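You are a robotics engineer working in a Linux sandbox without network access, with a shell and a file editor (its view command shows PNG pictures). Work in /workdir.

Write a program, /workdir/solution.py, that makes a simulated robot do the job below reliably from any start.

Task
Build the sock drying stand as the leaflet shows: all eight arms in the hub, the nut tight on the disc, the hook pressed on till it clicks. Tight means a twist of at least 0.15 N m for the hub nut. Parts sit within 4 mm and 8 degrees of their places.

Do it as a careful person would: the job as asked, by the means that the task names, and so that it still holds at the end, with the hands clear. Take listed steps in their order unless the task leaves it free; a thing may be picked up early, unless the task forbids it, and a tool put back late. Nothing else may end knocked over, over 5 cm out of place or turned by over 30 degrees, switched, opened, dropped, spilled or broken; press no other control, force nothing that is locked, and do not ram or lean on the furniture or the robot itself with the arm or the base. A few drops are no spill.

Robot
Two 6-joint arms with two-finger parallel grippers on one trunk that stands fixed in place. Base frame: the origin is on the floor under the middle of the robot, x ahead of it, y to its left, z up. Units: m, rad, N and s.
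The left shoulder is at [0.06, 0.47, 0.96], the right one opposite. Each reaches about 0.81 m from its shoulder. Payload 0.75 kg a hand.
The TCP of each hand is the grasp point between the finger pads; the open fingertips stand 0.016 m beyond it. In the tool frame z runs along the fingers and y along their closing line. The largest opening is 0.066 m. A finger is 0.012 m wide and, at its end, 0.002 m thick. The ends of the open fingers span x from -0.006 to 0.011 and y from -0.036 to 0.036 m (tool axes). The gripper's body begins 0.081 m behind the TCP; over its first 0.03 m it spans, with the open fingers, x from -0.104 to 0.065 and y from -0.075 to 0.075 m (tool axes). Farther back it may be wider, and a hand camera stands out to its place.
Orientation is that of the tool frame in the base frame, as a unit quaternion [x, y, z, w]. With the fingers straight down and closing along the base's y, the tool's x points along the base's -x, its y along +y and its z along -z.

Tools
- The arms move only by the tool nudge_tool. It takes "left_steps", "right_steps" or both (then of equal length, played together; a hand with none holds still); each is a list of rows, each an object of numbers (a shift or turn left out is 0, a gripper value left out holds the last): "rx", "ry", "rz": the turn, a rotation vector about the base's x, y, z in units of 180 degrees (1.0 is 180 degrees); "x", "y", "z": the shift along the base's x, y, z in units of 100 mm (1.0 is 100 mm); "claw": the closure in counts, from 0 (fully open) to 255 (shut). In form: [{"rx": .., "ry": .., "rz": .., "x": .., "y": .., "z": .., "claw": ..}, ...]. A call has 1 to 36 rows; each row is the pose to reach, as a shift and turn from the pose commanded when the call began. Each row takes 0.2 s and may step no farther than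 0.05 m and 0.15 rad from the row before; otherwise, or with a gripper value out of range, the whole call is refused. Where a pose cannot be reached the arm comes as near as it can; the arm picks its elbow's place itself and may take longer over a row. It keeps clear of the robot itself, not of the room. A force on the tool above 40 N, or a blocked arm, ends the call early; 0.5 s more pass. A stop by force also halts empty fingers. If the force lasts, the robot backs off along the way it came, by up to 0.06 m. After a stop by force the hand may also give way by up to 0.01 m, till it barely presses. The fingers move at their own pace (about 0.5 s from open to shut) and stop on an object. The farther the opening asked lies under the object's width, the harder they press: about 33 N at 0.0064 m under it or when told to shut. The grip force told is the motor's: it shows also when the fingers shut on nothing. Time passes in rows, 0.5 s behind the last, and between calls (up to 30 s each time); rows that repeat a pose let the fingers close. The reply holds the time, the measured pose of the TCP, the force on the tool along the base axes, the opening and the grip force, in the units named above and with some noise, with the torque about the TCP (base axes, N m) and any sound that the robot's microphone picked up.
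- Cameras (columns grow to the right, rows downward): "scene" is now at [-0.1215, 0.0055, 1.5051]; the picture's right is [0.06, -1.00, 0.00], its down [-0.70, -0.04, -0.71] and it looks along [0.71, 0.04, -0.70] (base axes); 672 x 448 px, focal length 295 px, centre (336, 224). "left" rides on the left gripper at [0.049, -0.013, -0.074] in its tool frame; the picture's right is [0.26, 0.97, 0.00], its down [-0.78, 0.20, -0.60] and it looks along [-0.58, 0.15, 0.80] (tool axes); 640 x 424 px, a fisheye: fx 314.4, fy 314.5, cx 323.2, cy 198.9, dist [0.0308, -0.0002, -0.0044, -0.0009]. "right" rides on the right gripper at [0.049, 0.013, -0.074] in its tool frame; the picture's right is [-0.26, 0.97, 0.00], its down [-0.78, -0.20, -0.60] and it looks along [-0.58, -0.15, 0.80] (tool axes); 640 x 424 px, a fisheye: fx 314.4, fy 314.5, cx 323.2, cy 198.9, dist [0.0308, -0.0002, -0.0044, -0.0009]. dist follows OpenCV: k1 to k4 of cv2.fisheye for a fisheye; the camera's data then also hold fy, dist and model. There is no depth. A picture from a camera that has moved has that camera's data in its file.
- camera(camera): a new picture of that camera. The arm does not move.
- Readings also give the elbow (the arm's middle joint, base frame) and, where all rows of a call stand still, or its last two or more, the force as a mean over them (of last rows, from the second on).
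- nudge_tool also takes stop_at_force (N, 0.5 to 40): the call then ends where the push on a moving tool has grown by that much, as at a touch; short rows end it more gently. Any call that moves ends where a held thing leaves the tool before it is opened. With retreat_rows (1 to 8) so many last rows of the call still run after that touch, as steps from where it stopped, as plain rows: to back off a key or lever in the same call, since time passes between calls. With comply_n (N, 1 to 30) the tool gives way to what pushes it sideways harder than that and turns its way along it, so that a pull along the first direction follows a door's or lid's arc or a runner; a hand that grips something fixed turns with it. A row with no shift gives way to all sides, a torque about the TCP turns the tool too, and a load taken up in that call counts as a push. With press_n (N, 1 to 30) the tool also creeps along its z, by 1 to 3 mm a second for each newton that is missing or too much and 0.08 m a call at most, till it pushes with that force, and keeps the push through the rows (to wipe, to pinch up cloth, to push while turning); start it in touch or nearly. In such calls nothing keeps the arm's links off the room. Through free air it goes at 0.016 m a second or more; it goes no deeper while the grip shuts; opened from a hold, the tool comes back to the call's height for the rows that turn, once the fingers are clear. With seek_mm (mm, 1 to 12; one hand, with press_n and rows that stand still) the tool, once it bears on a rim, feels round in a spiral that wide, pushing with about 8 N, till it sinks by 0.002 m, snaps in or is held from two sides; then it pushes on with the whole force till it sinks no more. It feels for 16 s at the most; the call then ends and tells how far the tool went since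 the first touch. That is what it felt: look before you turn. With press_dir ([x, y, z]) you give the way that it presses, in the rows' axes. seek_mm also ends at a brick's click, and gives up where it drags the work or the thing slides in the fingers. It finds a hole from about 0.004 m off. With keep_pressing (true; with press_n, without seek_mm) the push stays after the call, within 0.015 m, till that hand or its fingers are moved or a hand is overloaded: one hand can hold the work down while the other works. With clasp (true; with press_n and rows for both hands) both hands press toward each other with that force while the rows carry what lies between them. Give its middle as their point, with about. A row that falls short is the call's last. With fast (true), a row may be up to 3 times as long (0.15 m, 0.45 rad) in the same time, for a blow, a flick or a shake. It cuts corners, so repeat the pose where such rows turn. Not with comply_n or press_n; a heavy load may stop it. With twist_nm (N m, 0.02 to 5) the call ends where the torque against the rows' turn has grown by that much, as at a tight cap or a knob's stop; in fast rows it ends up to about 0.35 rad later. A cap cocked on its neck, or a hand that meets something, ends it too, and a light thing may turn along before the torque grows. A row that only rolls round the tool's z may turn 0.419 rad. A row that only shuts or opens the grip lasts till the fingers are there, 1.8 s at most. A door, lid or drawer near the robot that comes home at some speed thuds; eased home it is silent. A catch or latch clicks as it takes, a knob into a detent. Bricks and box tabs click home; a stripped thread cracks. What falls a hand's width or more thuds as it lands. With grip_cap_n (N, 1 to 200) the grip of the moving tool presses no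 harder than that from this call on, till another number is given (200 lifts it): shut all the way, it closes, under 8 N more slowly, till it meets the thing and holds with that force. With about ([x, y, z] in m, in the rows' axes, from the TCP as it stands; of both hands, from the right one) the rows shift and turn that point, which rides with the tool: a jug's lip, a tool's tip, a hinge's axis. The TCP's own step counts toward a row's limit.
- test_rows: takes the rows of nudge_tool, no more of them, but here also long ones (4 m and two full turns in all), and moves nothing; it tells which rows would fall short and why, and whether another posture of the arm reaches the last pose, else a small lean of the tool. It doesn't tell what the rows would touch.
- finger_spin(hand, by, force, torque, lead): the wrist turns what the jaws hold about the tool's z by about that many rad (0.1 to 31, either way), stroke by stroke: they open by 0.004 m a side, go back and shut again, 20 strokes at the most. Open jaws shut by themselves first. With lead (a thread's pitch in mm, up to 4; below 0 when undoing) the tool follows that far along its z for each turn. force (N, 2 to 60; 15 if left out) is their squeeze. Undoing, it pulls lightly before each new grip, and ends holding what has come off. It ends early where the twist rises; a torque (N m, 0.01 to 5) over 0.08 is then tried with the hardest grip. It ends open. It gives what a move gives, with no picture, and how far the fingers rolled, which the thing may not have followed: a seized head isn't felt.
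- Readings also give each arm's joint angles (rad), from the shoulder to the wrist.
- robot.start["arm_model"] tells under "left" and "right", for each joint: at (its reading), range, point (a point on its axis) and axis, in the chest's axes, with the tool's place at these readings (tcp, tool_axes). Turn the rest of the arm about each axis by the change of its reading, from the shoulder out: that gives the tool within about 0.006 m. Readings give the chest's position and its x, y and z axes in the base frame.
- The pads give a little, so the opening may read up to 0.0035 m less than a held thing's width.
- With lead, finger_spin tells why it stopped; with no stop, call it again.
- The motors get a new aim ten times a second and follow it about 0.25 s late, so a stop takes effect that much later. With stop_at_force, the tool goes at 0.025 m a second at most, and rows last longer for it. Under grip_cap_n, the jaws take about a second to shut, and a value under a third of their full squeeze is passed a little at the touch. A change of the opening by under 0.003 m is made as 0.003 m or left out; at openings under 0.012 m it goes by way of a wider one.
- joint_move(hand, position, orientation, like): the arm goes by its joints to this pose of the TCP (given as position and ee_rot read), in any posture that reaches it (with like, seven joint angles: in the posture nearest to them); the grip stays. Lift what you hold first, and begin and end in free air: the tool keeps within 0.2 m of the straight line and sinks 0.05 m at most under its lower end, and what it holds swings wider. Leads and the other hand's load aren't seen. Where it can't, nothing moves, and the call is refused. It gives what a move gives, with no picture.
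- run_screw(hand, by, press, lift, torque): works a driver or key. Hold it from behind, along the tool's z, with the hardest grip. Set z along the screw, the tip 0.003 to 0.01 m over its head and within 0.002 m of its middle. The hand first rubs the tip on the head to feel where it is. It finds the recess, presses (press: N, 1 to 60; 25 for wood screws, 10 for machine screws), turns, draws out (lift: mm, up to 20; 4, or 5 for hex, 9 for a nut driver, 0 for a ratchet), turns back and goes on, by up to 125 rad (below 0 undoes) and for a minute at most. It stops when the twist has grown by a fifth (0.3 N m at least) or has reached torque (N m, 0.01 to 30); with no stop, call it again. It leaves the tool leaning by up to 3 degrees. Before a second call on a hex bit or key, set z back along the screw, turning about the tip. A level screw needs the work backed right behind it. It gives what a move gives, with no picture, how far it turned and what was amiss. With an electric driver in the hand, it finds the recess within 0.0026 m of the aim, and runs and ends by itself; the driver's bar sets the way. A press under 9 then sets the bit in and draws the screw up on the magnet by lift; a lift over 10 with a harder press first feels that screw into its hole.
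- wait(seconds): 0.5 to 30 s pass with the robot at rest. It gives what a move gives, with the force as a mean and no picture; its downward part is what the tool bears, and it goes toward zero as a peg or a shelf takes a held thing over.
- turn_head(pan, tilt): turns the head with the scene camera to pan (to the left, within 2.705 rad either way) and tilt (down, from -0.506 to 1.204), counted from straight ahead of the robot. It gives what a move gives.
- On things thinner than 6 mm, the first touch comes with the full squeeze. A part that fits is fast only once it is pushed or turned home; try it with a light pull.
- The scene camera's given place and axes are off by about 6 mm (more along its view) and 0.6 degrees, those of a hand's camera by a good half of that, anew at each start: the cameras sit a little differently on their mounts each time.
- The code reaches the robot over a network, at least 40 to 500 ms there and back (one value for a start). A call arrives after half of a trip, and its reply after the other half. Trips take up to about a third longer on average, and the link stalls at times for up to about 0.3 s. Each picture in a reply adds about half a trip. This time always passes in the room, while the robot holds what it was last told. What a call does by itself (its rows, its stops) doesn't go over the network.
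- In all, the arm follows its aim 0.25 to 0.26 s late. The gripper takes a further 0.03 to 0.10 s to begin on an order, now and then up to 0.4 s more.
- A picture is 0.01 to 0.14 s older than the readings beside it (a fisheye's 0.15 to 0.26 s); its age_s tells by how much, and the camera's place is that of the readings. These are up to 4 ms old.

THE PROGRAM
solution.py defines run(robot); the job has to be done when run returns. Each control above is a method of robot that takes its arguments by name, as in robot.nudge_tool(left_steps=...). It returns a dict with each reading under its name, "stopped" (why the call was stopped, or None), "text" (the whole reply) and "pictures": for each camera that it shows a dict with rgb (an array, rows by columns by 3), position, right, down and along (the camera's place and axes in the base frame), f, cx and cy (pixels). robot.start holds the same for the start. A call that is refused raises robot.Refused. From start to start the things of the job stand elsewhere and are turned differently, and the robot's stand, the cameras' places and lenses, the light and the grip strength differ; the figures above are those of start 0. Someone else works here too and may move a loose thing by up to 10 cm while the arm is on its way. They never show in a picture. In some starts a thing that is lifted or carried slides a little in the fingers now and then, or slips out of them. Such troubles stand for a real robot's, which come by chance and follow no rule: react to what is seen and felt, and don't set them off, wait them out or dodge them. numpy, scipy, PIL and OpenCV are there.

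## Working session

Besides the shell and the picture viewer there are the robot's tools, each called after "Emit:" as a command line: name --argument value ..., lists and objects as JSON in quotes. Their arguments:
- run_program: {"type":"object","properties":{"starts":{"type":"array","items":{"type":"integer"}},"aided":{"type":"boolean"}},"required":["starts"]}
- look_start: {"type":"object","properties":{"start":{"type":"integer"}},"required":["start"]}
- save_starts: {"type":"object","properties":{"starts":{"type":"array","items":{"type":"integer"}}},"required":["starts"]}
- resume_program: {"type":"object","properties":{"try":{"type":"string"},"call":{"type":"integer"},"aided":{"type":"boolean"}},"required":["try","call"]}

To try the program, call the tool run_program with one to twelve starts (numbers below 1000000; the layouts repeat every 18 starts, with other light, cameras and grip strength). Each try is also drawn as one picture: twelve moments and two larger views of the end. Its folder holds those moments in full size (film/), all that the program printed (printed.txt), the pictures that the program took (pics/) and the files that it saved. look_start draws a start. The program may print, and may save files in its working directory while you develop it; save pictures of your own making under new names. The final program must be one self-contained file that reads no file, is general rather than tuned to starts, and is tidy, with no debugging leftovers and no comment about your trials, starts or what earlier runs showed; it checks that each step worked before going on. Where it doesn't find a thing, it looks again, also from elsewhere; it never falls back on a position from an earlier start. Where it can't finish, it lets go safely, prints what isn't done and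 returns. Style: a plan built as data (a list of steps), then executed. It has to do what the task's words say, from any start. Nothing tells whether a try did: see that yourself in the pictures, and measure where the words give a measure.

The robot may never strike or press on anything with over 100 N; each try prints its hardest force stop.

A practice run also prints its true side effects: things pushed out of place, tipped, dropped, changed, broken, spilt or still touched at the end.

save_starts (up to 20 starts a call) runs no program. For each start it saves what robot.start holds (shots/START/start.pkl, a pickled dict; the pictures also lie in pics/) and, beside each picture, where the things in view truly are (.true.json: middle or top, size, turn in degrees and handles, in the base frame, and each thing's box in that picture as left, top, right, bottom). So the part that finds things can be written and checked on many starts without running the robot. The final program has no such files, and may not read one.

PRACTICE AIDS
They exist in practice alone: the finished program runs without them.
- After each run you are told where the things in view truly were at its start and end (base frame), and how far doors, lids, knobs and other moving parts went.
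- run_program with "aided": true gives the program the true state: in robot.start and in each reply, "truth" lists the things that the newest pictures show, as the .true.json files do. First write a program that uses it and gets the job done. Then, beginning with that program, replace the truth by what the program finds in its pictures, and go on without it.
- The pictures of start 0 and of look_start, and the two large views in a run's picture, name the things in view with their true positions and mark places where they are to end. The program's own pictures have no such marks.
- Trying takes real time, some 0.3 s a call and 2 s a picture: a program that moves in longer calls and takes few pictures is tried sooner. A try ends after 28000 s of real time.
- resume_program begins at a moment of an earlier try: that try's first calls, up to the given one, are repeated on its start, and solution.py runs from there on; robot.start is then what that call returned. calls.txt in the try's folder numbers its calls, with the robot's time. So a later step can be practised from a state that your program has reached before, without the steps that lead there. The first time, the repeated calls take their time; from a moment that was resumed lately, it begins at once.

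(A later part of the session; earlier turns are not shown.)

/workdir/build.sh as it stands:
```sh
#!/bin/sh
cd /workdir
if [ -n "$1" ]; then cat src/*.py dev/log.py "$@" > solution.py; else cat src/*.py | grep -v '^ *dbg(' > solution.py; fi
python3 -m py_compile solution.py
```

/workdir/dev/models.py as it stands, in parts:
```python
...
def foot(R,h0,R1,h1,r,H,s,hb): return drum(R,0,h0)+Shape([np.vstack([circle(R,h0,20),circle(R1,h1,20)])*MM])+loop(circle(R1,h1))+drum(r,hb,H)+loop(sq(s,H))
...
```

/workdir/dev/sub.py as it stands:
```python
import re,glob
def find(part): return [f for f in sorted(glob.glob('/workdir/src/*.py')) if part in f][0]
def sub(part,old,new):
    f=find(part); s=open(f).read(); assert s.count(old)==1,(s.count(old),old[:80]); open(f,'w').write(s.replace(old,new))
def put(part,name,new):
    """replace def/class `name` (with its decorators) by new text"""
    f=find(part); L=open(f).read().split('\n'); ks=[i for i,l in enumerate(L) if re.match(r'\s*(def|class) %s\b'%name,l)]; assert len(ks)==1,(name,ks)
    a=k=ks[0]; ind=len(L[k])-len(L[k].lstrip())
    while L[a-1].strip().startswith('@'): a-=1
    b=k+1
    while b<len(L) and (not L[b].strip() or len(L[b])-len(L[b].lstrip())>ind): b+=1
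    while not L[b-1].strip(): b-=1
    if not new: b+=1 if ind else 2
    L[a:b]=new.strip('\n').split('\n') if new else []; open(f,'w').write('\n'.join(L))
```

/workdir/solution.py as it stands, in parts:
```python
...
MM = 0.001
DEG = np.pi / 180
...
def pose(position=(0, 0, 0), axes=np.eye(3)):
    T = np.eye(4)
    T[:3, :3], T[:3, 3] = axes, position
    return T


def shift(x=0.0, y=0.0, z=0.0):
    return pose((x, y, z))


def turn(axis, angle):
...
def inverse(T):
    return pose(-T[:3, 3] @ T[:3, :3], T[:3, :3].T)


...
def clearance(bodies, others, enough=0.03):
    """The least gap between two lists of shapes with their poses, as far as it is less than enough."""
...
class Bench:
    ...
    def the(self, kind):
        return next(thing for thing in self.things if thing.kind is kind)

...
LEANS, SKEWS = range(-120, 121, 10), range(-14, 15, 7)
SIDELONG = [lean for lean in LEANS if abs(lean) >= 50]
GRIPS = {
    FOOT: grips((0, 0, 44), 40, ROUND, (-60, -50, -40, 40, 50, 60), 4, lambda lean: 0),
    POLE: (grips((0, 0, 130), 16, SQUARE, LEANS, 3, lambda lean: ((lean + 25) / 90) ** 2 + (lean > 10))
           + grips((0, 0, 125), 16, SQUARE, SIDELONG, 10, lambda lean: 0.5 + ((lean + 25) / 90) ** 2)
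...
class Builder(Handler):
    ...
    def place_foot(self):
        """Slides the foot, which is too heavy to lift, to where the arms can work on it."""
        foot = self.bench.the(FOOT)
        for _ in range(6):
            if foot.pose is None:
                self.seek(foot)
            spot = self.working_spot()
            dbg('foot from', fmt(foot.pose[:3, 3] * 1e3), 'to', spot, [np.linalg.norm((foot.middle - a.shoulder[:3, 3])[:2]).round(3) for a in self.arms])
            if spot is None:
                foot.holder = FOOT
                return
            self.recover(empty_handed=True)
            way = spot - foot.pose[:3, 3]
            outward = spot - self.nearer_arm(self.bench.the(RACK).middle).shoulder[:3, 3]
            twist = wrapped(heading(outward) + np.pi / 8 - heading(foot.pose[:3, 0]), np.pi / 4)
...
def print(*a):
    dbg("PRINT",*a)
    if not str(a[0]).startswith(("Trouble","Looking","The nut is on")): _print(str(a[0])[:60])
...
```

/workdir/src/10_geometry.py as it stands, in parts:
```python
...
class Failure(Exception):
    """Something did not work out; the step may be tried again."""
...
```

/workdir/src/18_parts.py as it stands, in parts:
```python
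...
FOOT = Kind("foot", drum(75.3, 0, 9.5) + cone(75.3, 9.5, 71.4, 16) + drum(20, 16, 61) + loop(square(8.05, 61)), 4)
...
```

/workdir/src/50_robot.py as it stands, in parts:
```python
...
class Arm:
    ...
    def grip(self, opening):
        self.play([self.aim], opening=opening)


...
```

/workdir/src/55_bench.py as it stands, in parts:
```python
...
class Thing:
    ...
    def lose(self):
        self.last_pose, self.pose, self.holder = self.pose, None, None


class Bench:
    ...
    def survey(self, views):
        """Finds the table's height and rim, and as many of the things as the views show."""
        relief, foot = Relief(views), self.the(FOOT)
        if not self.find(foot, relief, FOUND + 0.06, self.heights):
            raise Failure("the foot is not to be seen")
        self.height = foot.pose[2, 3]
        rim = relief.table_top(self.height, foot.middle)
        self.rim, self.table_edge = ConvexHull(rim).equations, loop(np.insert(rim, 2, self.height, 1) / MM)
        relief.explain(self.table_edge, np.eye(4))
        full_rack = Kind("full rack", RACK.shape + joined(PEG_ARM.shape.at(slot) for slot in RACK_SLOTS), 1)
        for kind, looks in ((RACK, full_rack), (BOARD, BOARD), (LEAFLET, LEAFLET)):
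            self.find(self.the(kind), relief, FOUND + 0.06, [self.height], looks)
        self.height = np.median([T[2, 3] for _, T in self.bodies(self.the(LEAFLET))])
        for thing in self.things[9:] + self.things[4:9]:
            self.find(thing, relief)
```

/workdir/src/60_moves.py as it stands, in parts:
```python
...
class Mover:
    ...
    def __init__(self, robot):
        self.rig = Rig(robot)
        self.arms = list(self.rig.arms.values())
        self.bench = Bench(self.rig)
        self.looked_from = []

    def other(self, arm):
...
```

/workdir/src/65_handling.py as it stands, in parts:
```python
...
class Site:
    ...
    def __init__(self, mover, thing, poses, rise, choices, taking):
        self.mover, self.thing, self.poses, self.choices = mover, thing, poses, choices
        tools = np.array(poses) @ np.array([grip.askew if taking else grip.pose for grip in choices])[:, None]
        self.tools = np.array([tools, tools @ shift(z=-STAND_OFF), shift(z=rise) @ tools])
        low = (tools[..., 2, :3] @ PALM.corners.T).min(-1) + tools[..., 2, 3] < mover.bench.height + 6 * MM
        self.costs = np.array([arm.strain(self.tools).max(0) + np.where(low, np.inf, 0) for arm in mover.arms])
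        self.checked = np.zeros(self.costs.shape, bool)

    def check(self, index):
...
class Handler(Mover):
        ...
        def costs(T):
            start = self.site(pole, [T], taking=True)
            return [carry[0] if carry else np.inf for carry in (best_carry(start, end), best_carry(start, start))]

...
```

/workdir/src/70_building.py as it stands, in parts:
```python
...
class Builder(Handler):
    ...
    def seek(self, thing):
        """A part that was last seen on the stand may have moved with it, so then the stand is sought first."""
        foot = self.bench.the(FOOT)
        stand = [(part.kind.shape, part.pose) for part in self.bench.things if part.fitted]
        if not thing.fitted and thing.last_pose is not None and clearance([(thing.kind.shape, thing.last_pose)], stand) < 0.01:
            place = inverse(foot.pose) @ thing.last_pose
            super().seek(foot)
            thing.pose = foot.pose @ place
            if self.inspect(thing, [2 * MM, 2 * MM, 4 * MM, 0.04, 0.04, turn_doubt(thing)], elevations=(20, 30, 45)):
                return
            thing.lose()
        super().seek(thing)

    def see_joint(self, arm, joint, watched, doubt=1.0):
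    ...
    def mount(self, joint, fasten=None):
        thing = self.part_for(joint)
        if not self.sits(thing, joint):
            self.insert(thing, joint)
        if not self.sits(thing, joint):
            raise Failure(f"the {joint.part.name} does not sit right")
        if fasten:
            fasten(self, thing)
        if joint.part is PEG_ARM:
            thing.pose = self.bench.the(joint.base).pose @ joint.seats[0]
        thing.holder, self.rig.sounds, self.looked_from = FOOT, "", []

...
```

```bash
cd /workdir && cat > /tmp/e.py <<'EOF'
exec(open('dev/sub.py').read())
sub('55_bench', '''        for thing in self.things[9:] + self.things[4:9]:
            self.find(thing, relief)
''', '''        for thing in 2 * (self.things[9:] + self.things[4:9]):
            if thing.pose is None:
                self.find(thing, relief)
''')
sub('55_bench', '''"""Finds the table's height and rim, and as many of the things as the views show."""''',
 '''"""Finds the table's height and rim, and the things. Each that is found makes the rest stand out for a second round."""''')
sub('60_moves', "        self.looked_from = []\n", "        self.looked_from, self.missed_from = [], []\n")
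sub('65_handling', '''        self.checked = np.zeros(self.costs.shape, bool)
''', '''        self.costs += 0.5 * taking * sum(np.linalg.norm(tools - T, axis=(2, 3)) < 0.4 for T in mover.missed_from)
        self.checked = np.zeros(self.costs.shape, bool)
''')
sub('65_handling', '''            thing.lose()
            raise Failure(f"the {thing.kind.name} is not where it was")
        T, tips''', '''            self.missed_from.append(thing.pose @ grip.askew)
            thing.lose()
            raise Failure(f"the {thing.kind.name} is not where it was")
        T, tips''')
sub('70_building', '''thing.holder, self.rig.sounds, self.looked_from = FOOT, "", []''', '''thing.holder, self.rig.sounds, self.looked_from, self.missed_from = FOOT, "", [], []''')
EOF
python3 /tmp/e.py; cat src/50_robot*; for r in runs/038_* runs/039_* runs/035_* runs/033_*; do grep -A4 "grasp pole" $r/dbg.txt | grep -E "grasp pole|refit pole" | cut -c1-90 | paste - - ; done
```

```text
# ---------------------------------------------------------------- the robot

OPEN = 0.066
STIFFNESS = np.array([100.0, 260, 260, 40, 80, 28])
IDLE_FRICTION = np.array([0.42, 0.4, 0.5, 0.09, 0.18, 0.12])
LOAD_FRICTION = np.array([0, 0.57, 0.55, 0, 0.1, 0])


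class Arm:
    """One arm. Joint angles and tool poses are the true ones, as far as the calibration knows them."""

    def __init__(self, rig, side):
        self.rig, self.side = rig, side
        start = rig.readings
        model = start["arm_model"][side]
        self.sign = np.array([1 if axis == "y" else np.sign(model["axis"][0][2]) for axis, _ in CHAIN])
        self.limits = np.delete(model["range"], 2, 0) + [0.04, -0.04]
        self.limits[2, 0], self.limits[4, 0] = 0.38, 0.25
        self.shoulder_read = pose(np.round(np.add(start["chest position"], model["point"][1]), 2))
        self.mount_read = inverse(self.tool_read()) @ View(side, start["pictures"][side]).read
        self.aim = self.offset = np.zeros(6)
        self.calibrate(np.zeros(18))
        self.way, self.trim = np.zeros(6), np.zeros(6)
        self.in_step = self.by_joints = False
        self.held = self.hold = self.width = None

    def calibrate(self, errors):
        self.aim, self.offset = self.aim + errors[:6] - self.offset, errors[:6]
        self.mount = nudged(self.mount_read, errors[6:12])
        self.shoulder = nudged(self.shoulder_read, errors[12:])

    def reading(self, name):
        return np.array(self.rig.readings[f"{self.side}_{name}"], float)

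    def tool_read(self):
        return pose(self.reading("position"), Rotation.from_quat(self.reading("ee_rot")).as_matrix())

    def joints(self):
        """The joint angles, made finer by the reading of the tool's position."""
        q = np.delete(self.reading("joint angles"), 2) * self.sign
        where = forward(self.shoulder_read, q)[0][:3, 3]
        J = jacobian(self.shoulder_read, q, where)[:3]
        return q + J.T @ np.linalg.solve(J @ J.T + 0.02 * np.eye(3), self.reading("position") - where) + self.offset

    def tool(self, q=None):
        return forward(self.shoulder, self.joints() if q is None else q)[0]

    def opening(self):
        return float(self.reading("gripper_width"))

    def has_slipped(self):
        return self.held and (self.width is None or abs(self.opening() - self.width) > 3 * MM)

    def solve(self, T):
        """Joint angles for a tool pose, or None where it is out of reach or near a singular posture."""
        q = backward(self.shoulder, T)
        return q if self.margin(q) >= 0 else None

    def reach(self, T):
        q = self.solve(T)
        if q is None:
            raise Failure(f"the {self.side} arm cannot reach there")
        return q

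    def margin(self, q):
        """How far the nearest joint is from its limit."""
        return np.minimum(q - self.offset - self.limits[:, 0], self.limits[:, 1] - q + self.offset).min(-1)

    def strain(self, T):
        """How awkward tool poses are for the arm: about 0 if easy, 1 near a limit or stretched, infinite beyond or folded up."""
        q = backward(self.shoulder, T)
        margin, elbow = self.margin(q), q[..., 2]
        cost = np.exp(np.minimum(0.1 - margin, 1) / 0.12) + 2 * np.maximum(1.25 - elbow, 0) ** 2
        return np.where((margin > 0.04) & (elbow < 2.75), cost, np.inf)

    def sag(self, q):
        """How far each joint comes to rest from its aim under the arm's own weight."""
        T, points, _ = forward(self.shoulder, q)
        weights = ((points[4], 3.2, 3), (apply(T, [0, 0, -0.1]), 5.8, 5))
        torque = sum(-weight * jacobian(self.shoulder, q, point)[2] * (np.arange(6) < bearers)
                     for point, weight, bearers in weights)
        return torque / STIFFNESS

    def flex(self, q, force):
        """How far each joint's aim has to lie beyond it for the tool to exert this force."""
        return force @ jacobian(self.shoulder, q, self.tool(q)[:3, 3])[:3] / STIFFNESS

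    def dead_band(self, q):
        """How far each joint trails its aim through friction, which grows with the load."""
        return IDLE_FRICTION / STIFFNESS + LOAD_FRICTION * np.abs(self.sag(q))

    def bodies(self, q=None, opening=None):
        """The fingers, the palm, the forearm and the upper arm."""
        q = self.joints() if q is None else q
        T, points, _ = forward(self.shoulder, q)
        upper = self.shoulder @ turn("z", q[0]) @ turn("y", q[1])
        forearm = pose(points[4], (upper @ turn("y", q[2]))[:3, :3])
        hand = hand_bodies(T, self.opening() if opening is None else opening)
        return hand + [(FOREARM_LINK, forearm), (UPPER_LINK, upper)]

    def hop(self, aim):
        """Sets the aim by the joints, which is more exact than rows are."""
        T = forward(self.shoulder_read, aim - self.offset)[0]
        reply = self.rig.call("joint_move", hand=self.side, position=T[:3, 3].tolist(),
                              orientation=Rotation.from_matrix(T[:3, :3]).as_quat().tolist(),
                              like=np.insert((aim - self.offset) * self.sign, 2, 0).tolist())
        self.aim, self.in_step, self.by_joints = aim, True, True
        if reply["stopped"]:
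            self.lose_step()
            raise Failure(reply["stopped"])

    def jump(self, q):
        self.hop(q - self.sag(q))

    def play(self, aims, speed=0.2, opening=None):
        """Moves the aim through these joint angles."""
        path = [self.aim]
        for aim in aims:
            start = path[-1]
            for count in itertools.count(int(np.abs(aim - start).max() / 0.2) + 1):
                piece = np.linspace(start, aim, count + 1)
                tools = [self.tool(q) for q in piece]
                steps = np.array([between(a, b) for a, b in zip(tools, tools[1:])]).reshape(-1, 2, 3)
                if np.all(np.linalg.norm(steps, axis=2) <= [0.2 * speed, 0.145]):
                    break
            path.extend(piece[1:])
        path += path[-1:] * np.searchsorted([0.003, 0.015], np.linalg.norm(steps[-1], axis=1) @ [1, 0.1])
        for first in range(1, len(path), 36):
            begin = forward(self.shoulder_read, self.aim - self.offset)[0]
            steps = [between(begin, forward(self.shoulder_read, q - self.offset)[0]) for q in path[first:first + 36]]
            rows = [dict(zip(("x", "y", "z", "rx", "ry", "rz"), np.r_[s[:3] * 10, s[3:] / np.pi].tolist()))
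                    for s in steps]
            if opening is not None:
                rows[0]["claw"] = round(255 * (1 - min(opening, OPEN) / OPEN))
            reply = self.rig.call("nudge_tool", **{self.side + "_steps": rows})
            self.aim, self.by_joints = path[first + len(rows) - 1], False
            if reply["stopped"] or any(words in reply["text"] for words in ("out of reach", "would meet")):
                self.lose_step()
                raise Failure(reply["stopped"] or f"the {self.side} arm fell short")

    def lose_step(self):
        """After a stop the robot aims at where it stood, which is known only roughly."""
        self.aim, self.in_step, self.by_joints = self.joints(), False, False

    def aims(self, path, force=None):
        """The aims that draw the joints along this path against friction and weight, and add a force at the tool."""
        aims, last = [], self.joints()
        for q in path:
            moves = np.abs(q - last) > 0.0012
            self.way, last = np.where(moves, np.sign(q - last), self.way), np.where(moves, q, last)
            aims.append(q - self.sag(q) + self.way * self.dead_band(q) + self.trim)
            if force is not None:
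                aims[-1] += self.flex(q, force)
        return aims

    def straight(self, T):
        """Joint angles along the straight line to a tool pose."""
        start = self.tool()
        step = between(start, T)
        count = int(max(np.linalg.norm(step[:3]) / 0.02, np.linalg.norm(step[3:]) / 0.12)) + 1
        return [self.reach(nudged(start, step * (k + 1) / count)) for k in range(count)]

    def glide(self, T, speed=0.12, force=None):
        self.play(self.aims(self.straight(T), force), speed)

    def press(self, T, push, speed):
        """Goes straight to a pose and then bears down on what is there."""
        path = self.straight(T)
        self.play(self.aims(path) + self.aims(path[-1:], -push * UP), speed)

    def sink(self, depth):
        """Lowers the tool by up to this depth, till it comes down on something."""
        start, sunk, before = self.tool(), 0.0, -np.inf
        while before + 0.8 * MM < sunk < depth:
            self.hop(*self.aims([self.reach(shift(z=-sunk - 4 * MM) @ start)]))
            sunk, before = start[2, 3] - self.tool()[2, 3], sunk

    def settle(self, T, slack, point=(0, 0, 0), tries=6):
        """Brings a point of the tool within slack (sideways, in height, in turn) of its place at T.

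        Where the tool meets something, it stays just over that."""
        trim = self.trim
        if not self.by_joints:
            self.hop(*self.aims([self.reach(T)]))
        for _ in range(tries):
            miss = between(self.tool() @ pose(point), T @ pose(point)) / np.repeat(slack, [2, 1, 3])
            if max(np.linalg.norm(miss[:2]), abs(miss[2]), np.linalg.norm(miss[3:])) < 1 or self.is_blocked():
                break
            self.correct(T, slack, point)
        self.trim = self.lag()
        if self.is_blocked():
            dbg('      touched', self.reading('ft_force'), fmt(self.trim * 1e3, '%.0f'))
            self.trim = trim
            self.hop(*self.aims([self.reach(shift(z=1.5 * MM) @ self.tool())]))
        dbg('      settled', _, fmt(between(self.tool() @ pose(point), T @ pose(point)) * 1e3), '| trim', fmt(self.trim * 1e3, '%.0f'))

    def lag(self):
        """How far the aim lies from where weight and friction alone would put it."""
        q = self.joints()
        return self.aim - (q - self.sag(q) + self.way * self.dead_band(q))

    def is_blocked(self):
        return self.reading("ft_force")[2] > 9 or np.abs(self.lag()).max() > 0.024

    def correct(self, T, slack, point):
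        """One small move toward T: the one with the least expected miss, as a joint that turns back lands less surely."""
        q, scale, options = self.joints(), 1 / np.repeat(slack, [2, 1, 3]), []
        here = self.tool(q) @ pose(point)
        miss, J = scale * between(here, T @ pose(point)), scale[:, None] * jacobian(self.shoulder, q, here[:3, 3])
        for used in itertools.product((0, 1), repeat=3):
            free = J * (used + (1, 1, 1))
            move = np.linalg.solve(free.T @ free + 10 * np.eye(6), free.T @ miss)
            scatter = np.where(move * self.way < 0, 0.3 * self.dead_band(q), 0.0007) * (move != 0)
            options.append((np.sum((J @ move - miss) ** 2) + np.sum((J * scatter) ** 2), move))
        self.trim = self.lag()
        self.hop(*self.aims([q + min(options, key=lambda option: option[0])[1]]))

    def relax(self, opening=None):
        """Takes all strain out of the arm where it stands."""
        self.way = np.zeros(6)
        self.play(self.aims([self.joints()]), opening=opening)

    def grip(self, opening):
        self.play([self.aim], opening=opening)


class Rig:
    """The robot: its latest readings, its two arms and its cameras."""

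    def __init__(self, robot):
        self.robot, self.readings = robot, robot.start
        self.arms = {side: Arm(self, side) for side in ("left", "right")}
        self.head_mount, self.sounds = np.eye(4), ""

    def call(self, name, **arguments):
        try:
            reply = getattr(self.robot, name)(**arguments)
        except self.robot.Refused as refusal:
            raise Failure(f"{name} was refused: {refusal}") from refusal
        if "left_position" in reply:
            self.readings = reply
        self.sounds += str(reply.get("heard", ""))
        return reply

    def camera_pose(self, view):
        if view.camera == "scene":
            return view.read @ self.head_mount
        arm = self.arms[view.camera]
        return arm.tool(view.joints + arm.offset) @ arm.mount

    def look(self, camera):
        view = View(camera, self.call("camera", camera=camera)["pictures"][camera])
        for arm in self.arms.values():
            q = arm.joints()
            if arm.side == camera:
                exact = backward(arm.shoulder_read, view.read @ inverse(arm.mount_read))
                if np.abs(exact + arm.offset - q).max() < 0.05:
                    q = exact + arm.offset
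                view.joints, view.tool = q - arm.offset, arm.tool(q)
                view.screens += [(shape, T, 0.8 * MM) for shape, T in hand_bodies(view.tool, arm.opening() + 3.6 * MM)[:2]]
            else:
                view.screens += [(shape, T, 2 * MM) for shape, T in arm.bodies(q, arm.opening() + 4 * MM)]
        view.pose = self.camera_pose(view)
        return view

    def calibrate(self, views):
        """Finds the joints' offsets and how the arms and cameras sit, from pictures of a room at rest."""
        def camera_poses(errors):
            self.head_mount = nudged(np.eye(4), errors[:6])
            for arm, own in zip(self.arms.values(), errors[6:].reshape(2, -1)):
                arm.calibrate(own)
            return [self.camera_pose(view) for view in views]

        spread = np.repeat([8 * MM, 0.01] + [0.02, 0.04, 3 * MM, 0.006, 2 * MM, 0.005] * 2, 3)
        errors, agreeing = bundle_adjust(feature_tracks(views), camera_poses, spread)
        for view, T in zip(views, camera_poses(errors)):
            moved = T @ inverse(view.pose)
            view.screens = [(shape, moved @ U, margin) for shape, U, margin in view.screens]
            view.pose = T
        return agreeing


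[96 v34 196s] grasp pole right lean 50 x up 0.77 skew 0 cost 0.1	[99 v35 207s]    refit pole m 0.55 s 83   0.7  -0.4  -0.3   2.6  -0.3   8.8 
[86 v32 151s] grasp pole right lean 40 x up -0.64 skew 0 cost 1.5	[89 v33 161s]    refit pole m 0.51 s 80  -0.1  -0.6   0.7  -3.9  -3.1 -16.5 
[96 v34 180s] grasp pole right lean 10 x up -0.17 skew 0 cost 0.2	[98 v35 186s]    refit pole m 0.54 s 80  -0.4  -0.3   0.5   3.2  -1.4  -1.7 
[81 v32 147s] grasp pole right lean 10 x up -0.17 skew 0 cost 0.2	[83 v33 154s]    refit pole m 0.59 s 86  -0.0   0.3  -0.2   1.9   0.7   9.3 
[83 v32 165s] grasp pole right lean 40 x up 0.64 skew 0 cost 0.0	[86 v33 174s]    refit pole m 0.48 s 60   0.3  -1.5  -0.3  -0.4  -2.6  -0.8 
[68 v30 96s] grasp pole left lean 80 x up 0.98 skew 0 cost 0.4	[70 v31 132s]    refit pole m 0.64 s 110  -0.4   0.2   0.6  -1.3   0.3 -27.0 
[98 v34 180s] grasp pole right lean 10 x up -0.17 skew 0 cost 0.2	[100 v35 185s]    refit pole m 0.55 s 82  -0.3  -0.3   0.4   0.1   3.8  -9.4 
[82 v32 143s] grasp pole right lean 40 x up 0.64 skew 0 cost 0.0	[85 v33 152s]    refit pole m 0.38 s 50   0.2  -0.4  -0.7  -3.4   0.3  -2.7 
[84 v32 139s] grasp pole right lean 50 x up 0.77 skew 0 cost 0.1	[87 v33 148s]    refit pole m 0.41 s 66   0.4  -0.4  -0.0   5.5  -3.5   3.9 
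[82 v32 143s] grasp pole right lean 30 x up 0.50 skew 0 cost 0.0	[85 v33 153s]    refit pole m 0.41 s 45   0.6  -0.5   0.3   1.7   0.2  -0.4 
[82 v32 180s] grasp pole right lean 40 x up 0.64 skew 0 cost 0.0	[85 v33 192s]    refit pole m 0.49 s 63   1.5  -1.0  -0.9  -1.9  -6.2  -1.8 
[83 v32 172s] grasp pole right lean 40 x up 0.64 skew 0 cost 0.0	[86 v33 184s]    refit pole m 0.49 s 67   0.2  -1.2  -0.9  -5.2  -3.1   0.8 
[81 v32 147s] grasp pole right lean 30 x up 0.50 skew 0 cost 0.0	[83 v33 154s]    refit pole m 0.30 s 35   0.4  -0.3  -0.7  -0.2  -3.5  10.4 
[89 v36 164s] grasp pole right lean 30 x up 0.50 skew 0 cost 0.0	[91 v37 172s]    refit pole m 0.32 s 36   0.5  -0.5  -1.1  -1.7  -2.5   5.9 
[95 v34 161s] grasp pole right lean 10 x up -0.17 skew 0 cost 0.2	[97 v35 166s]    refit pole m 0.55 s 81   0.2  -0.0  -0.1   2.5   0.9   4.4 
[81 v32 151s] grasp pole right lean 10 x up -0.17 skew 0 cost 0.2	[83 v33 156s]    refit pole m 0.70 s 100  -0.5  -0.1   0.5  -0.9   1.0  -4.9 
[98 v34 198s] grasp pole right lean 10 x up -0.17 skew 0 cost 0.2	[100 v35 205s]    refit pole m 0.41 s 61  -0.8   0.5   0.6  -0.5   6.1  -3.6 
[82 v32 146s] grasp pole right lean 40 x up 0.64 skew 0 cost 0.0	[85 v33 157s]    refit pole m 0.51 s 63   0.5  -0.9  -0.8  -0.2   0.9  -0.0 
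[83 v32 142s] grasp pole right lean 20 x up 0.34 skew 0 cost 0.0	[86 v33 151s]    refit pole m 0.44 s 47   0.6   0.3  -0.1   1.1  -1.0   3.2 
[82 v32 170s] grasp pole right lean 10 x up -0.17 skew 0 cost 0.2	[84 v33 177s]    refit pole m 0.54 s 79   0.0  -0.0   0.3  -0.3   2.9  -2.1 
[122 v45 256s] grasp pole left lean 30 x up 0.50 skew 0 cost 0.0	[124 v46 265s]    refit pole m 0.14 s 20  -0.5   0.2  -0.1   3.2  19.5  12.1 
[148 v58 317s] grasp pole left lean 120 x up 0.87 skew 0 cost 1.8	[150 v59 326s]    refit pole m 0.41 s 96  -8.2  -2.7   1.4 -13.0 -39.3  -4.3 
[95 v34 153s] grasp pole right lean 10 x up -0.17 skew 0 cost 0.2	[97 v35 158s]    refit pole m 0.32 s 48   0.0  -0.3   0.4   0.0  -1.8 -11.6 
[99 v34 189s] grasp pole right lean 30 x up -0.50 skew 0 cost 1.4	[102 v35 199s]    refit pole m 0.51 s 83   0.2  -0.2   0.4  -0.4   1.5 -21.7 
[96 v34 188s] grasp pole right lean 30 x up 0.50 skew 0 cost 0.0	[99 v35 199s]    refit pole m 0.33 s 37  -0.2  -0.8   0.2   0.3  -0.3  -3.9 
[81 v32 154s] grasp pole right lean 30 x up 0.50 skew 0 cost 0.0	[84 v33 163s]    refit pole m 0.49 s 52   0.4  -0.4   0.2   3.0  -0.0   5.7 
[68 v30 97s] grasp pole left lean 50 x up 0.77 skew 0 cost 0.1	[70 v31 132s]    refit pole m 0.46 s 72  -0.0  -0.5   0.2  -4.5  -3.5 -11.1 
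[96 v34 196s] grasp pole right lean 10 x up -0.17 skew 0 cost 0.2	[98 v35 203s]    refit pole m 0.45 s 68  -0.5   0.6   0.3  -1.0   5.5  -6.6 
[81 v32 149s] grasp pole right lean 40 x up 0.64 skew 0 cost 0.0	[84 v33 158s]    refit pole m 0.39 s 52   0.0  -0.5  -0.4  -4.7   0.2  -7.5 
[97 v34 177s] grasp pole right lean 40 x up 0.64 skew 0 cost 0.0	[100 v35 186s]    refit pole m 0.37 s 46  -0.0  -0.8   0.1   2.3  -2.3  14.6 
[83 v32 155s] grasp pole right lean 30 x up 0.50 skew 0 cost 0.0	[86 v33 166s]    refit pole m 0.30 s 34   0.2  -0.6  -1.1  -3.2  -4.0  -7.5 
[92 v36 175s] grasp pole right lean 30 x up 0.50 skew 0 cost 0.0	[94 v37 178s]    refit pole m 0.33 s 37   1.2  -1.0  -1.5  -2.5  -3.2  11.3 
```

```bash
cd /workdir && cat > /tmp/e.py <<'EOF'
exec(open('dev/sub.py').read())
sub('65_handling', '''SIDELONG = [lean for lean in LEANS if abs(lean) >= 50]
''', '''SIDELONG = [lean for lean in LEANS if abs(lean) >= 50]
SEEN_END_ON = -30
''')
sub('65_handling', '''((lean + 25) / 90) ** 2 + (lean > 10))''', '''((lean + 25) / 90) ** 2 + (lean > 10 or lean == SEEN_END_ON))''')
sub('50_robot', '''"""How awkward tool poses are for the arm: about 0 if easy, 1 near a limit or stretched, infinite beyond or folded up."""''',
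'''"""How awkward tool poses are: about 0 if easy, 1 near a limit or stretched, infinite beyond or folded up."""''')
sub('55_bench', '''"""Finds the table's height and rim, and the things. Each that is found makes the rest stand out for a second round."""''',
 '''"""Finds the table's height and rim, and the things. Those found make the rest stand out in a second round."""''')
EOF
python3 /tmp/e.py; ./build.sh; awk 'length>126 {print FILENAME": "FNR": "length}' solution.py; wc solution.py; sed -n 1,420p solution.py
```

```text
solution.py: 843: 127
solution.py: 1987: 127
  2285  14231 115865 solution.py
"""Builds the sock drying stand: pole, hub, eight arms, disc, nut and hook.

The arms first calibrate themselves from their own pictures. Parts are found by matching the edges of
their models to the pictures, each fit is steered by eye, and each step is checked before the next.
"""
import contextlib
import dataclasses
import functools
import itertools

import cv2
import numpy as np
from scipy import sparse
from scipy.optimize import linear_sum_assignment
from scipy.sparse.csgraph import connected_components, shortest_path
from scipy.spatial import ConvexHull
from scipy.spatial.transform import Rotation

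MM = 0.001
DEG = np.pi / 180
UP = np.array([0.0, 0.0, 1.0])


class Failure(Exception):
    """Something did not work out; the step may be tried again."""


# ---------------------------------------------------------------- poses (4 x 4 matrices)

def unit(v):
    v = np.asarray(v, float)
    return v / (np.linalg.norm(v, axis=-1, keepdims=True) + 1e-12)


def pose(position=(0, 0, 0), axes=np.eye(3)):
    T = np.eye(4)
    T[:3, :3], T[:3, 3] = axes, position
    return T


def shift(x=0.0, y=0.0, z=0.0):
    return pose((x, y, z))


def turn(axis, angle):
    i, j = {"x": (1, 2), "y": (2, 0), "z": (0, 1)}[axis]
    T = np.eye(4)
    T[i, i] = T[j, j] = np.cos(angle)
    T[j, i] = np.sin(angle)
    T[i, j] = -T[j, i]
    return T


def inverse(T):
    return pose(-T[:3, 3] @ T[:3, :3], T[:3, :3].T)


def apply(T, points):
    return np.asarray(points) @ T[:3, :3].T + T[:3, 3]


def nudged(T, step):
    """The pose shifted by step[:3] and turned about its own origin by step[3:], both in the outer axes."""
    return pose(T[:3, 3] + step[:3], Rotation.from_rotvec(step[3:]).as_matrix() @ T[:3, :3])


def between(A, B):
    """The step for which nudged(A, step) is B."""
    return np.r_[B[:3, 3] - A[:3, 3], Rotation.from_matrix(B[:3, :3] @ A[:3, :3].T).as_rotvec()]


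def heading(v):
    return np.arctan2(v[1], v[0])


def wrapped(angle, period=2 * np.pi):
    return (angle + period / 2) % period - period / 2


def angle_between(a, b):
    return np.arccos(np.clip(unit(a) @ unit(b), -1, 1))


def cross_matrices(v):
    return np.cross(np.eye(3), v[..., None, :])


# ---------------------------------------------------------------- kinematics

UPPER_ARM = (0.0595, 0.0, 0.3)
FOREARM = 0.3
HAND = 0.1998
CHAIN = (("z", (0, 0, 0)), ("y", UPPER_ARM), ("y", (0, 0, 0)), ("z", (0, 0, FOREARM)), ("y", (0, 0, 0)),
         ("z", (0, 0, HAND)))


def forward(shoulder, q):
    """The tool's pose, and a point and the direction of each joint's axis."""
    T, points, axes = shoulder, [], []
    for (axis, link), angle in zip(CHAIN, q):
        points.append(T[:3, 3])
        axes.append(T[:3, "xyz".index(axis)])
        T = T @ turn(axis, angle) @ pose(link)
    return T, np.array(points), np.array(axes)


def backward(shoulder, T):
    """Joint angles for one or many tool poses, with the elbow up and the wrist bent forward; NaN if too far."""
    T = inverse(shoulder) @ T
    x, y, z = np.moveaxis(T[..., :3, 3] - HAND * T[..., :3, 2], -1, 0)
    upper, crank = np.linalg.norm(UPPER_ARM), np.arctan2(UPPER_ARM[0], UPPER_ARM[2])
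    cosine = (x ** 2 + y ** 2 + z ** 2 - upper ** 2 - FOREARM ** 2) / (2 * upper * FOREARM)
    bend = np.arccos(np.where(np.abs(cosine) <= 1, cosine, np.nan))
    waist = np.arctan2(y, x)
    slope = np.arctan2(np.hypot(x, y), z) + bend - np.arctan2(FOREARM * np.sin(bend), upper + FOREARM * cosine)
    c, s, C, S = (f(angle)[..., None] for angle in (waist, slope) for f in (np.cos, np.sin))
    outward, sideways = c * T[..., 0, :3] + s * T[..., 1, :3], c * T[..., 1, :3] - s * T[..., 0, :3]
    under, ahead = C * outward - S * T[..., 2, :3], S * outward + C * T[..., 2, :3]
    return np.stack([waist, slope - bend - crank, bend + crank, np.arctan2(sideways[..., 2], under[..., 2]),
                     np.arccos(np.clip(ahead[..., 2], -1, 1)), np.arctan2(ahead[..., 1], -ahead[..., 0])], -1)


def jacobian(shoulder, q, point):
    """How a point that rides with the tool shifts and turns for each joint."""
    _, points, axes = forward(shoulder, q)
    return np.vstack([np.cross(axes, point - points).T, axes.T])


# ---------------------------------------------------------------- shapes (drawn in mm, kept in m)

class Shape:
    """Convex solids, and samples of the edges that a camera may see of them.

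    An edge sample is a point, a direction and a radius. With a radius it stands for the outline of a round
    body about that point, to the left or the right by its sign."""

    def __init__(self, hulls=(), edges=np.zeros((0, 7))):
        self.hulls, self.edges = list(hulls), edges

    def __add__(self, other):
        return Shape(self.hulls + other.hulls, np.vstack([self.edges, other.edges]))

    def at(self, T):
        edges = np.c_[apply(T, self.edges[:, :3]), self.edges[:, 3:6] @ T[:3, :3].T, self.edges[:, 6]]
        return Shape([apply(T, hull) for hull in self.hulls], edges)

    def faces(self):
        planes = [np.unique(ConvexHull(hull).equations.round(6), axis=0) for hull in self.hulls]
        return np.vstack(planes), np.cumsum([0] + [len(p) for p in planes[:-1]])

    def corners(self):
        return np.vstack(self.hulls)

    def ball(self):
        centre = (self.corners.min(0) + self.corners.max(0)) / 2
        return centre, np.linalg.norm(self.corners - centre, axis=1).max()

    def cloud(self):
        """Corners and points along the edges, some millimetres apart."""
        points = np.vstack(self.hulls + [self.edges[:, :3]])
        return points[np.unique(np.round(points / (5 * MM)), axis=0, return_index=True)[1]]

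    def distance(self, points):
        """How far outside the solids the points are, at the least."""
        planes, first = self.faces
        return np.maximum.reduceat(points @ planes[:, :3].T + planes[:, 3], first, 1).min(1)

    def blocks(self, points, eye, margin):
        """Which of the lines from the eye to the points pass through the solids, grown by the margin."""
        planes, first = self.faces
        start = planes[:, :3] @ eye + planes[:, 3] - margin
        slope = (points - eye) @ planes[:, :3].T + 1e-12
        enter = np.maximum.reduceat(np.where(slope < 0, -start / slope, 0), first, 1)
        leave = np.minimum.reduceat(np.where(slope > 0, -start / slope, 1), first, 1)
        return np.any((enter > 0) & (enter < np.minimum(leave, 1)), 1)


def joined(shapes):
    return sum(shapes, Shape())


def line(points, radius=0.0, spacing=2.03):
    """The edge along a row of points; with a radius, the two outlines of a rod along them."""
    points = np.asarray(points, float)
    steps = np.diff(points, axis=0)
    run = np.r_[0, np.cumsum(np.linalg.norm(steps, axis=1))]
    count = max(2, int(run[-1] / spacing))
    where = (np.arange(count) + 0.5) * run[-1] / count
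    piece = np.searchsorted(run, where) - 1
    direction = unit(steps[piece])
    samples = (points[piece] + direction * (where - run[piece])[:, None]) * MM
    sides = (radius, -radius) if radius else (0,)
    return Shape([], np.vstack([np.c_[samples, direction, np.full(count, side * MM)] for side in sides]))


def loop(points):
    return line(np.vstack([points, points[:1]]))


def circle(radius, z, corners=96):
    angle = np.arange(corners) * 2 * np.pi / corners
    return np.c_[radius * np.cos(angle), radius * np.sin(angle), np.full(corners, z)]


def rectangle(x0, x1, y0, y1, z):
    return np.array([[x0, y0, z], [x1, y0, z], [x1, y1, z], [x0, y1, z]], float)


def prism(bottom, top):
    uprights = joined(line(pair) for pair in zip(bottom, top))
    return Shape([np.vstack([bottom, top]) * MM]) + loop(bottom) + loop(top) + uprights


def block(x0, x1, y0, y1, z0, z1):
    return prism(rectangle(x0, x1, y0, y1, z0), rectangle(x0, x1, y0, y1, z1))


def drum(radius, z0, z1):
    solid = Shape([np.vstack([circle(radius, z0, 20), circle(radius, z1, 20)]) * MM])
    return solid + loop(circle(radius, z0)) + loop(circle(radius, z1)) + line([[0, 0, z0], [0, 0, z1]], radius)


def wire(points, radius):
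    ball = radius * np.vstack([np.eye(3), -np.eye(3)])
    hulls = [np.vstack([a + ball, b + ball]) * MM for a, b in zip(points, points[1:])]
    return Shape(hulls) + line(points, radius)


def hidden(points, eye, screens, margin=0.0):
    """Which points the screens hide from the eye. A screen is a shape, its pose and a margin of its own."""
    result = np.zeros(len(points), bool)
    for shape, T, own_margin in screens:
        centre, radius = shape.ball
        offset = apply(T, centre) - eye
        along = np.clip(unit(points - eye) @ offset, 0, np.linalg.norm(points - eye, axis=1))
        near = ~result & (offset @ offset - along * (2 * unit(points - eye) @ offset - along) < (radius + 0.01) ** 2)
        if near.any():
            back = inverse(T)
            result[near] = shape.blocks(apply(back, points[near]), apply(back, eye), own_margin + margin)
    return result


def clearance(bodies, others, enough=0.03):
    """The least gap between two lists of shapes with their poses, as far as it is less than enough."""
    least = enough
    for pair in itertools.product(bodies, others):
        for (shape, T), (other, U) in (pair, pair[::-1]):
            relative = inverse(U) @ T
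            centre, radius = other.ball
            if np.linalg.norm(apply(relative, shape.ball[0]) - centre) > shape.ball[1] + radius + least:
                break
            points = apply(relative, shape.cloud)
            points = points[np.linalg.norm(points - centre, axis=1) < radius + max(least, 0)]
            least = other.distance(points).min(initial=least)
    return least


def footprint_gap(shape, T, points):
    """How far, seen from above, the points lie outside a shape's convex outline."""
    sides = ConvexHull(apply(T, shape.corners)[:, :2]).equations
    return (points[..., :2] @ sides[:, :2].T + sides[:, 2]).max(-1)


FINGER = (prism(rectangle(-4, 7.5, 0, 2, 16), rectangle(-11, 20, 0, 18, -42))
          + prism(rectangle(-11, 24, 0, 19, -42), rectangle(-13, 29, 0, 26, -52))
          + prism(rectangle(-13, 29, 0, 26, -52), rectangle(-15, 20, 0, 27, -81)))
OTHER_FINGER = FINGER.at(np.diag([1.0, -1, 1, 1]))
PALM = (block(-32, 32, -75, 75, -125, -81) + block(-104, -32, -32, 32, -150, -81)
        + block(32, 65, -32, 32, -115, -66) + block(-35, 35, -35, 35, -225, -125))
FOREARM_LINK = block(-35, 35, -35, 35, -300, 30)
UPPER_LINK = block(-30, 45, -45, 45, 0, 335)


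def hand_bodies(tool, opening):
    return [(FINGER, tool @ shift(y=opening / 2)), (OTHER_FINGER, tool @ shift(y=-opening / 2)), (PALM, tool)]


# ---------------------------------------------------------------- the things of the job

@dataclasses.dataclass(eq=False)
class Kind:
    """A kind of thing: its shape, how many turns about its z look alike (0: all), and how it may lie."""
    name: str
    shape: Shape
    sides: int
    tilts: tuple = (0,)
    teal: bool = False

    def rests(self):
        """Its poses at rest on the plane z = 0, with its middle over the origin."""
        turned = [turn("x", tilt * DEG) @ pose(-self.shape.ball[0]) for tilt in self.tilts]
        return [shift(z=-apply(T, self.shape.cloud)[:, 2].min()) @ T for T in turned]


def square(half, z):
    return rectangle(-half, half, -half, half, z)


def around(shape, count):
    return joined(shape.at(turn("z", 2 * np.pi * k / count)) for k in range(count))


def cone(radius0, z0, radius1, z1):
    return Shape([np.vstack([circle(radius0, z0, 20), circle(radius1, z1, 20)]) * MM]) + loop(circle(radius1, z1))


def plate(corners, half_width):
    """A flat piece in the plane y = 0, from its corners (x, z)."""
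    return prism(*(np.insert(np.array(corners, float), 1, y, 1) for y in (-half_width, half_width)))


def lobes(z):
    return circle(1, z, 32) * np.c_[np.tile([[15.4], [14.9], [14.4], [14.9]], (8, 2)), np.ones(32)]


def peg(x):
    return plate([(x - 4.2, -48), (x + 4.2, -48), (x + 7.6, -6), (x - 7.6, -6)], 3.9)


BOW = [[15 * np.cos(a), 0, 42 + 15 * np.sin(a)] for a in np.linspace(-43, 188, 13) * DEG]
BAR = plate([(-4.9, 0), (126.5, 3.4), (126.5, 13.6), (-4.9, 13.6)], 3.95) + block(-4.4, 4.4, -3.3, 3.3, -17, 0)
KNOB = (Shape([np.vstack([circle(15, 5.5, 8), circle(15, 14.3, 8), circle(11, 16, 8)]) * MM])
        + loop(lobes(5.5)) + loop(lobes(14.3)) + line([[0, 0, 5.5], [0, 0, 14.3]], 15.1))
HUB_SOCKET = Shape([np.vstack([square(8, 1), square(8, 2)]) * MM]) + loop(square(8.1, 0))

FOOT = Kind("foot", drum(75.3, 0, 9.5) + cone(75.3, 9.5, 71.4, 16) + drum(20, 16, 61) + loop(square(8.05, 61)), 4)
POLE = Kind("pole", prism(square(6.3, 0), square(7.9, 2.5)) + block(-7.9, 7.9, -7.9, 7.9, 2.5, 147.5)
            + prism(square(7.9, 147.5), square(6.3, 150)), 4, (0, 90, 82))
HUB = Kind("hub", drum(19, 0, 38) + drum(29, 38, 61.4) + drum(11, 61.4, 75) + drum(3.8, 75, 96.3) + HUB_SOCKET
           + around(loop(rectangle(14.75, 24.05, -3.7, 3.7, 61.4)), 8), 4, (0, 76, 90))
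PEG_ARM = Kind("arm", BAR + peg(56) + peg(114.3), 1, (90, -90), teal=True)
DISC = Kind("disc", drum(26.9, 0.3, 9.6) + loop(circle(4.5, 0.3)) + loop(circle(4.5, 9.6)), 0)
NUT = Kind("nut", KNOB.at(turn("z", np.pi / 8)) + drum(9.4, 0.3, 5.5) + loop(circle(4.2, 0.3))
           + drum(10.9, 16, 18.8) + drum(3.3, 18.8, 28.2), 8, (0, 90, 135), teal=True)
HOOK = Kind("hook", Shape(drum(9, 0, 17).hulls) + line([[0, 0, 0.5], [0, 0, 16]], 9, 1) + loop(circle(8.9, 0))
            + loop(circle(3.9, 0)) + wire(np.array([[0, 0, 18], [0, 0, 25]] + BOW), 2.88), 1, (98, -98, 0))
RACK = Kind("arm board", block(-90, 90, -140, 140, 0, 6) + block(-77.5, -53.5, -138, 138, 6, 62)
            + block(14, 24, -139, 139, 6, 62), 1)
BOARD = Kind("hub board", block(-85, 85, -125, 125, 0, 8) + drum(18, 8, 28).at(shift(0.045, 0.09))
             + drum(3, 8, 16).at(shift(-0.045, -0.085)), 1)
LEAFLET = Kind("leaflet", plate([(-96, 0), (45, 265), (47, 0)], 210), 1)

RACK_SLOTS = [shift(-0.0653, 0.036 * (k - 3.5), 0.062) for k in range(8)]
END_FOR_END = shift(z=0.15) @ turn("y", np.pi)
CUP = shift(0.045, 0.09, 0.008)
WEDGED_IN_CUP = [CUP @ shift(z=0.013) @ turn("z", k * np.pi / 2) @ turn("x", 13 * DEG) for k in range(4)]


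# ---------------------------------------------------------------- pictures

class View:
    """A picture with its lens, the camera's pose as read, and its pose as calibrated."""

    def __init__(self, camera, picture):
        self.camera = camera
        self.rgb = np.ascontiguousarray(picture["rgb"], np.uint8)
        self.focal = np.array([picture["f"], picture.get("fy", picture["f"])])
        self.centre = np.array([picture["cx"], picture["cy"]]) - 0.5
        self.fisheye = None if picture.get("dist") is None else np.r_[np.array(picture["dist"])[::-1], 1]
        axes = np.column_stack([picture["right"], picture["down"], picture["along"]])
        self.read = pose(picture["position"], Rotation.from_matrix(axes).as_matrix())
        self.pose = self.read
        self.joints = None
        self.screens = []
        self.stray = 0.5 * MM if self.fisheye is not None else 2 * MM

    def rays(self, pixels):
        """Unit directions, in the camera's axes, through these pixels."""
        xy = (np.asarray(pixels, float) - self.centre) / self.focal
        if self.fisheye is None:
            return unit(np.concatenate([xy, np.ones_like(xy[..., :1])], -1))
        radius = np.linalg.norm(xy, axis=-1, keepdims=True) + 1e-12
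        angle = radius
        for _ in range(8):
            angle = radius / np.polyval(self.fisheye, angle ** 2)
        return np.concatenate([xy * np.sin(angle) / radius, np.cos(angle)], -1)

    def project(self, points):
        """The pixels of points in the base frame."""
        local = (points - self.pose[:3, 3]) @ self.pose[:3, :3]
        if self.fisheye is None:
            scale = 1 / np.maximum(local[..., 2], 1e-3)
        else:
            radius = np.hypot(local[..., 0], local[..., 1]) + 1e-12
            angle = np.minimum(np.arctan2(radius, local[..., 2]), 1.5)
            scale = angle * np.polyval(self.fisheye, angle ** 2) / radius
        return self.centre + self.focal * local[..., :2] * scale[..., None]

    def shows(self, pixels, margin=5):
        rows, columns = self.rgb.shape[:2]
        inside = np.all((pixels >= margin) & (pixels < [columns - margin, rows - margin]), -1)
        if self.fisheye is not None:
            inside &= np.linalg.norm(pixels - self.centre, axis=-1) < 1.04 * self.focal[0] - margin
        return inside

    def slopes(self):
        """How each colour changes along the columns and along the rows, against the brightness nearby."""
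        image = cv2.GaussianBlur(self.rgb.astype(np.float32), (0, 0), 0.6)
        level = cv2.GaussianBlur(image.mean(2), (0, 0), 8)[..., None] + 60
        return [(cv2.Sobel(image, cv2.CV_32F, *way) * 1250 / level).astype(np.int16) for way in ((1, 0), (0, 1))]

    def slopes_at(self, pixels):
        return [1e-4 * cv2.remap(slope, pixels.astype(np.float32), None, cv2.INTER_CUBIC).astype(np.float32)
                for slope in self.slopes]


# ---------------------------------------------------------------- self-calibration

def feature_tracks(views):
    """Features that several views share, as arrays of view number, feature number and ray."""
    sift = cv2.SIFT_create(1200, contrastThreshold=0.015, enable_precise_upscale=True)
    rays, looks = [], []
    for view in views:
        keys, found = sift.detectAndCompute(cv2.cvtColor(view.rgb, cv2.COLOR_RGB2GRAY), None)
```

```bash
cd /workdir && cat > dev/unused.py <<'EOF'
import ast, re, collections
src=open('solution.py').read(); tree=ast.parse(src)
words=collections.Counter(re.findall(r'[A-Za-z_]\w*', re.sub(r'""".*?"""','',src,flags=re.S)))
names=set()
for n in ast.walk(tree):
    if isinstance(n,(ast.FunctionDef,ast.ClassDef)): names.add(n.name)
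    if isinstance(n,ast.alias): names.add(n.asname or n.name)
for n in tree.body:
    if isinstance(n,ast.Assign):
        for t in ast.walk(n.targets[0]):
            if isinstance(t,ast.Name): names.add(t.id)
print('unused globals',[n for n in names if words[n]<2])
for f in ast.walk(tree):
    if isinstance(f,ast.FunctionDef):
        st={n.id for n in ast.walk(f) if isinstance(n,ast.Name) and isinstance(n.ctx,ast.Store)}|{a.arg for a in f.args.args}
        ld={n.id for n in ast.walk(f) if isinstance(n,ast.Name) and isinstance(n.ctx,ast.Load)}
        u=st-ld-{'_','self'}
        if u: print(f.name,u)
st={n.attr for n in ast.walk(tree) if isinstance(n,ast.Attribute) and isinstance(n.ctx,ast.Store)}
ld={n.attr for n in ast.walk(tree) if isinstance(n,ast.Attribute) and isinstance(n.ctx,ast.Load)}
print('attrs',st-ld)
import builtins
allst={n.id for n in ast.walk(tree) if isinstance(n,ast.Name) and isinstance(n.ctx,ast.Store)}|{n.arg for n in ast.walk(tree) if isinstance(n,ast.arg)}|names|set(dir(builtins))
print('undefined',{n.id for n in ast.walk(tree) if isinstance(n,ast.Name)}-allst)
EOF
python3 dev/unused.py; grep -n "dbg\|truth\|open(\|LOG\|traceback" solution.py; sed -n '843p;1987p' solution.py
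```

```text
unused globals ['__add__']
attrs set()
undefined {'failure', 'refusal'}
    poses = [pose(middle, axes * np.linalg.det(axes)) @ turn("z", end) @ turn("x", roll * DEG) @ shift(-along * MM, 0, -7 * MM)
        if not thing.fitted and thing.last_pose is not None and clearance([(thing.kind.shape, thing.last_pose)], stand) < 0.01:
```

```bash
cd /workdir && cat > /tmp/e.py <<'EOF'
exec(open('dev/sub.py').read())
sub('40_search', '''    poses = [pose(middle, axes * np.linalg.det(axes)) @ turn("z", end) @ turn("x", roll * DEG) @ shift(-along * MM, 0, -7 * MM)
''', '''    lengthwise = pose(middle, axes * np.linalg.det(axes))
    poses = [lengthwise @ turn("z", end) @ turn("x", roll * DEG) @ shift(-along * MM, 0, -7 * MM)
''')
sub('70_building', '''        foot = self.bench.the(FOOT)
        stand = [(part.kind.shape, part.pose) for part in self.bench.things if part.fitted]
        if not thing.fitted and thing.last_pose is not None and clearance([(thing.kind.shape, thing.last_pose)], stand) < 0.01:
            place = inverse(foot.pose) @ thing.last_pose
''', '''        foot, last_pose = self.bench.the(FOOT), thing.last_pose
        stand = [(part.kind.shape, part.pose) for part in self.bench.things if part.fitted]
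        if not thing.fitted and last_pose is not None and clearance([(thing.kind.shape, last_pose)], stand) < 0.01:
            place = inverse(foot.pose) @ last_pose
''')
EOF
python3 /tmp/e.py; ./build.sh; awk 'length>124 {print FILENAME": "FNR": "length}' solution.py; cp solution.py dev/final_v1.py; md5sum solution.py
```

```text
solution.py: 1279: 126
solution.py: 1585: 126
solution.py: 1730: 126
solution.py: 1834: 125
solution.py: 2031: 125
a6a3ffd0f2d51b56c661cb8d38497568  solution.py
```

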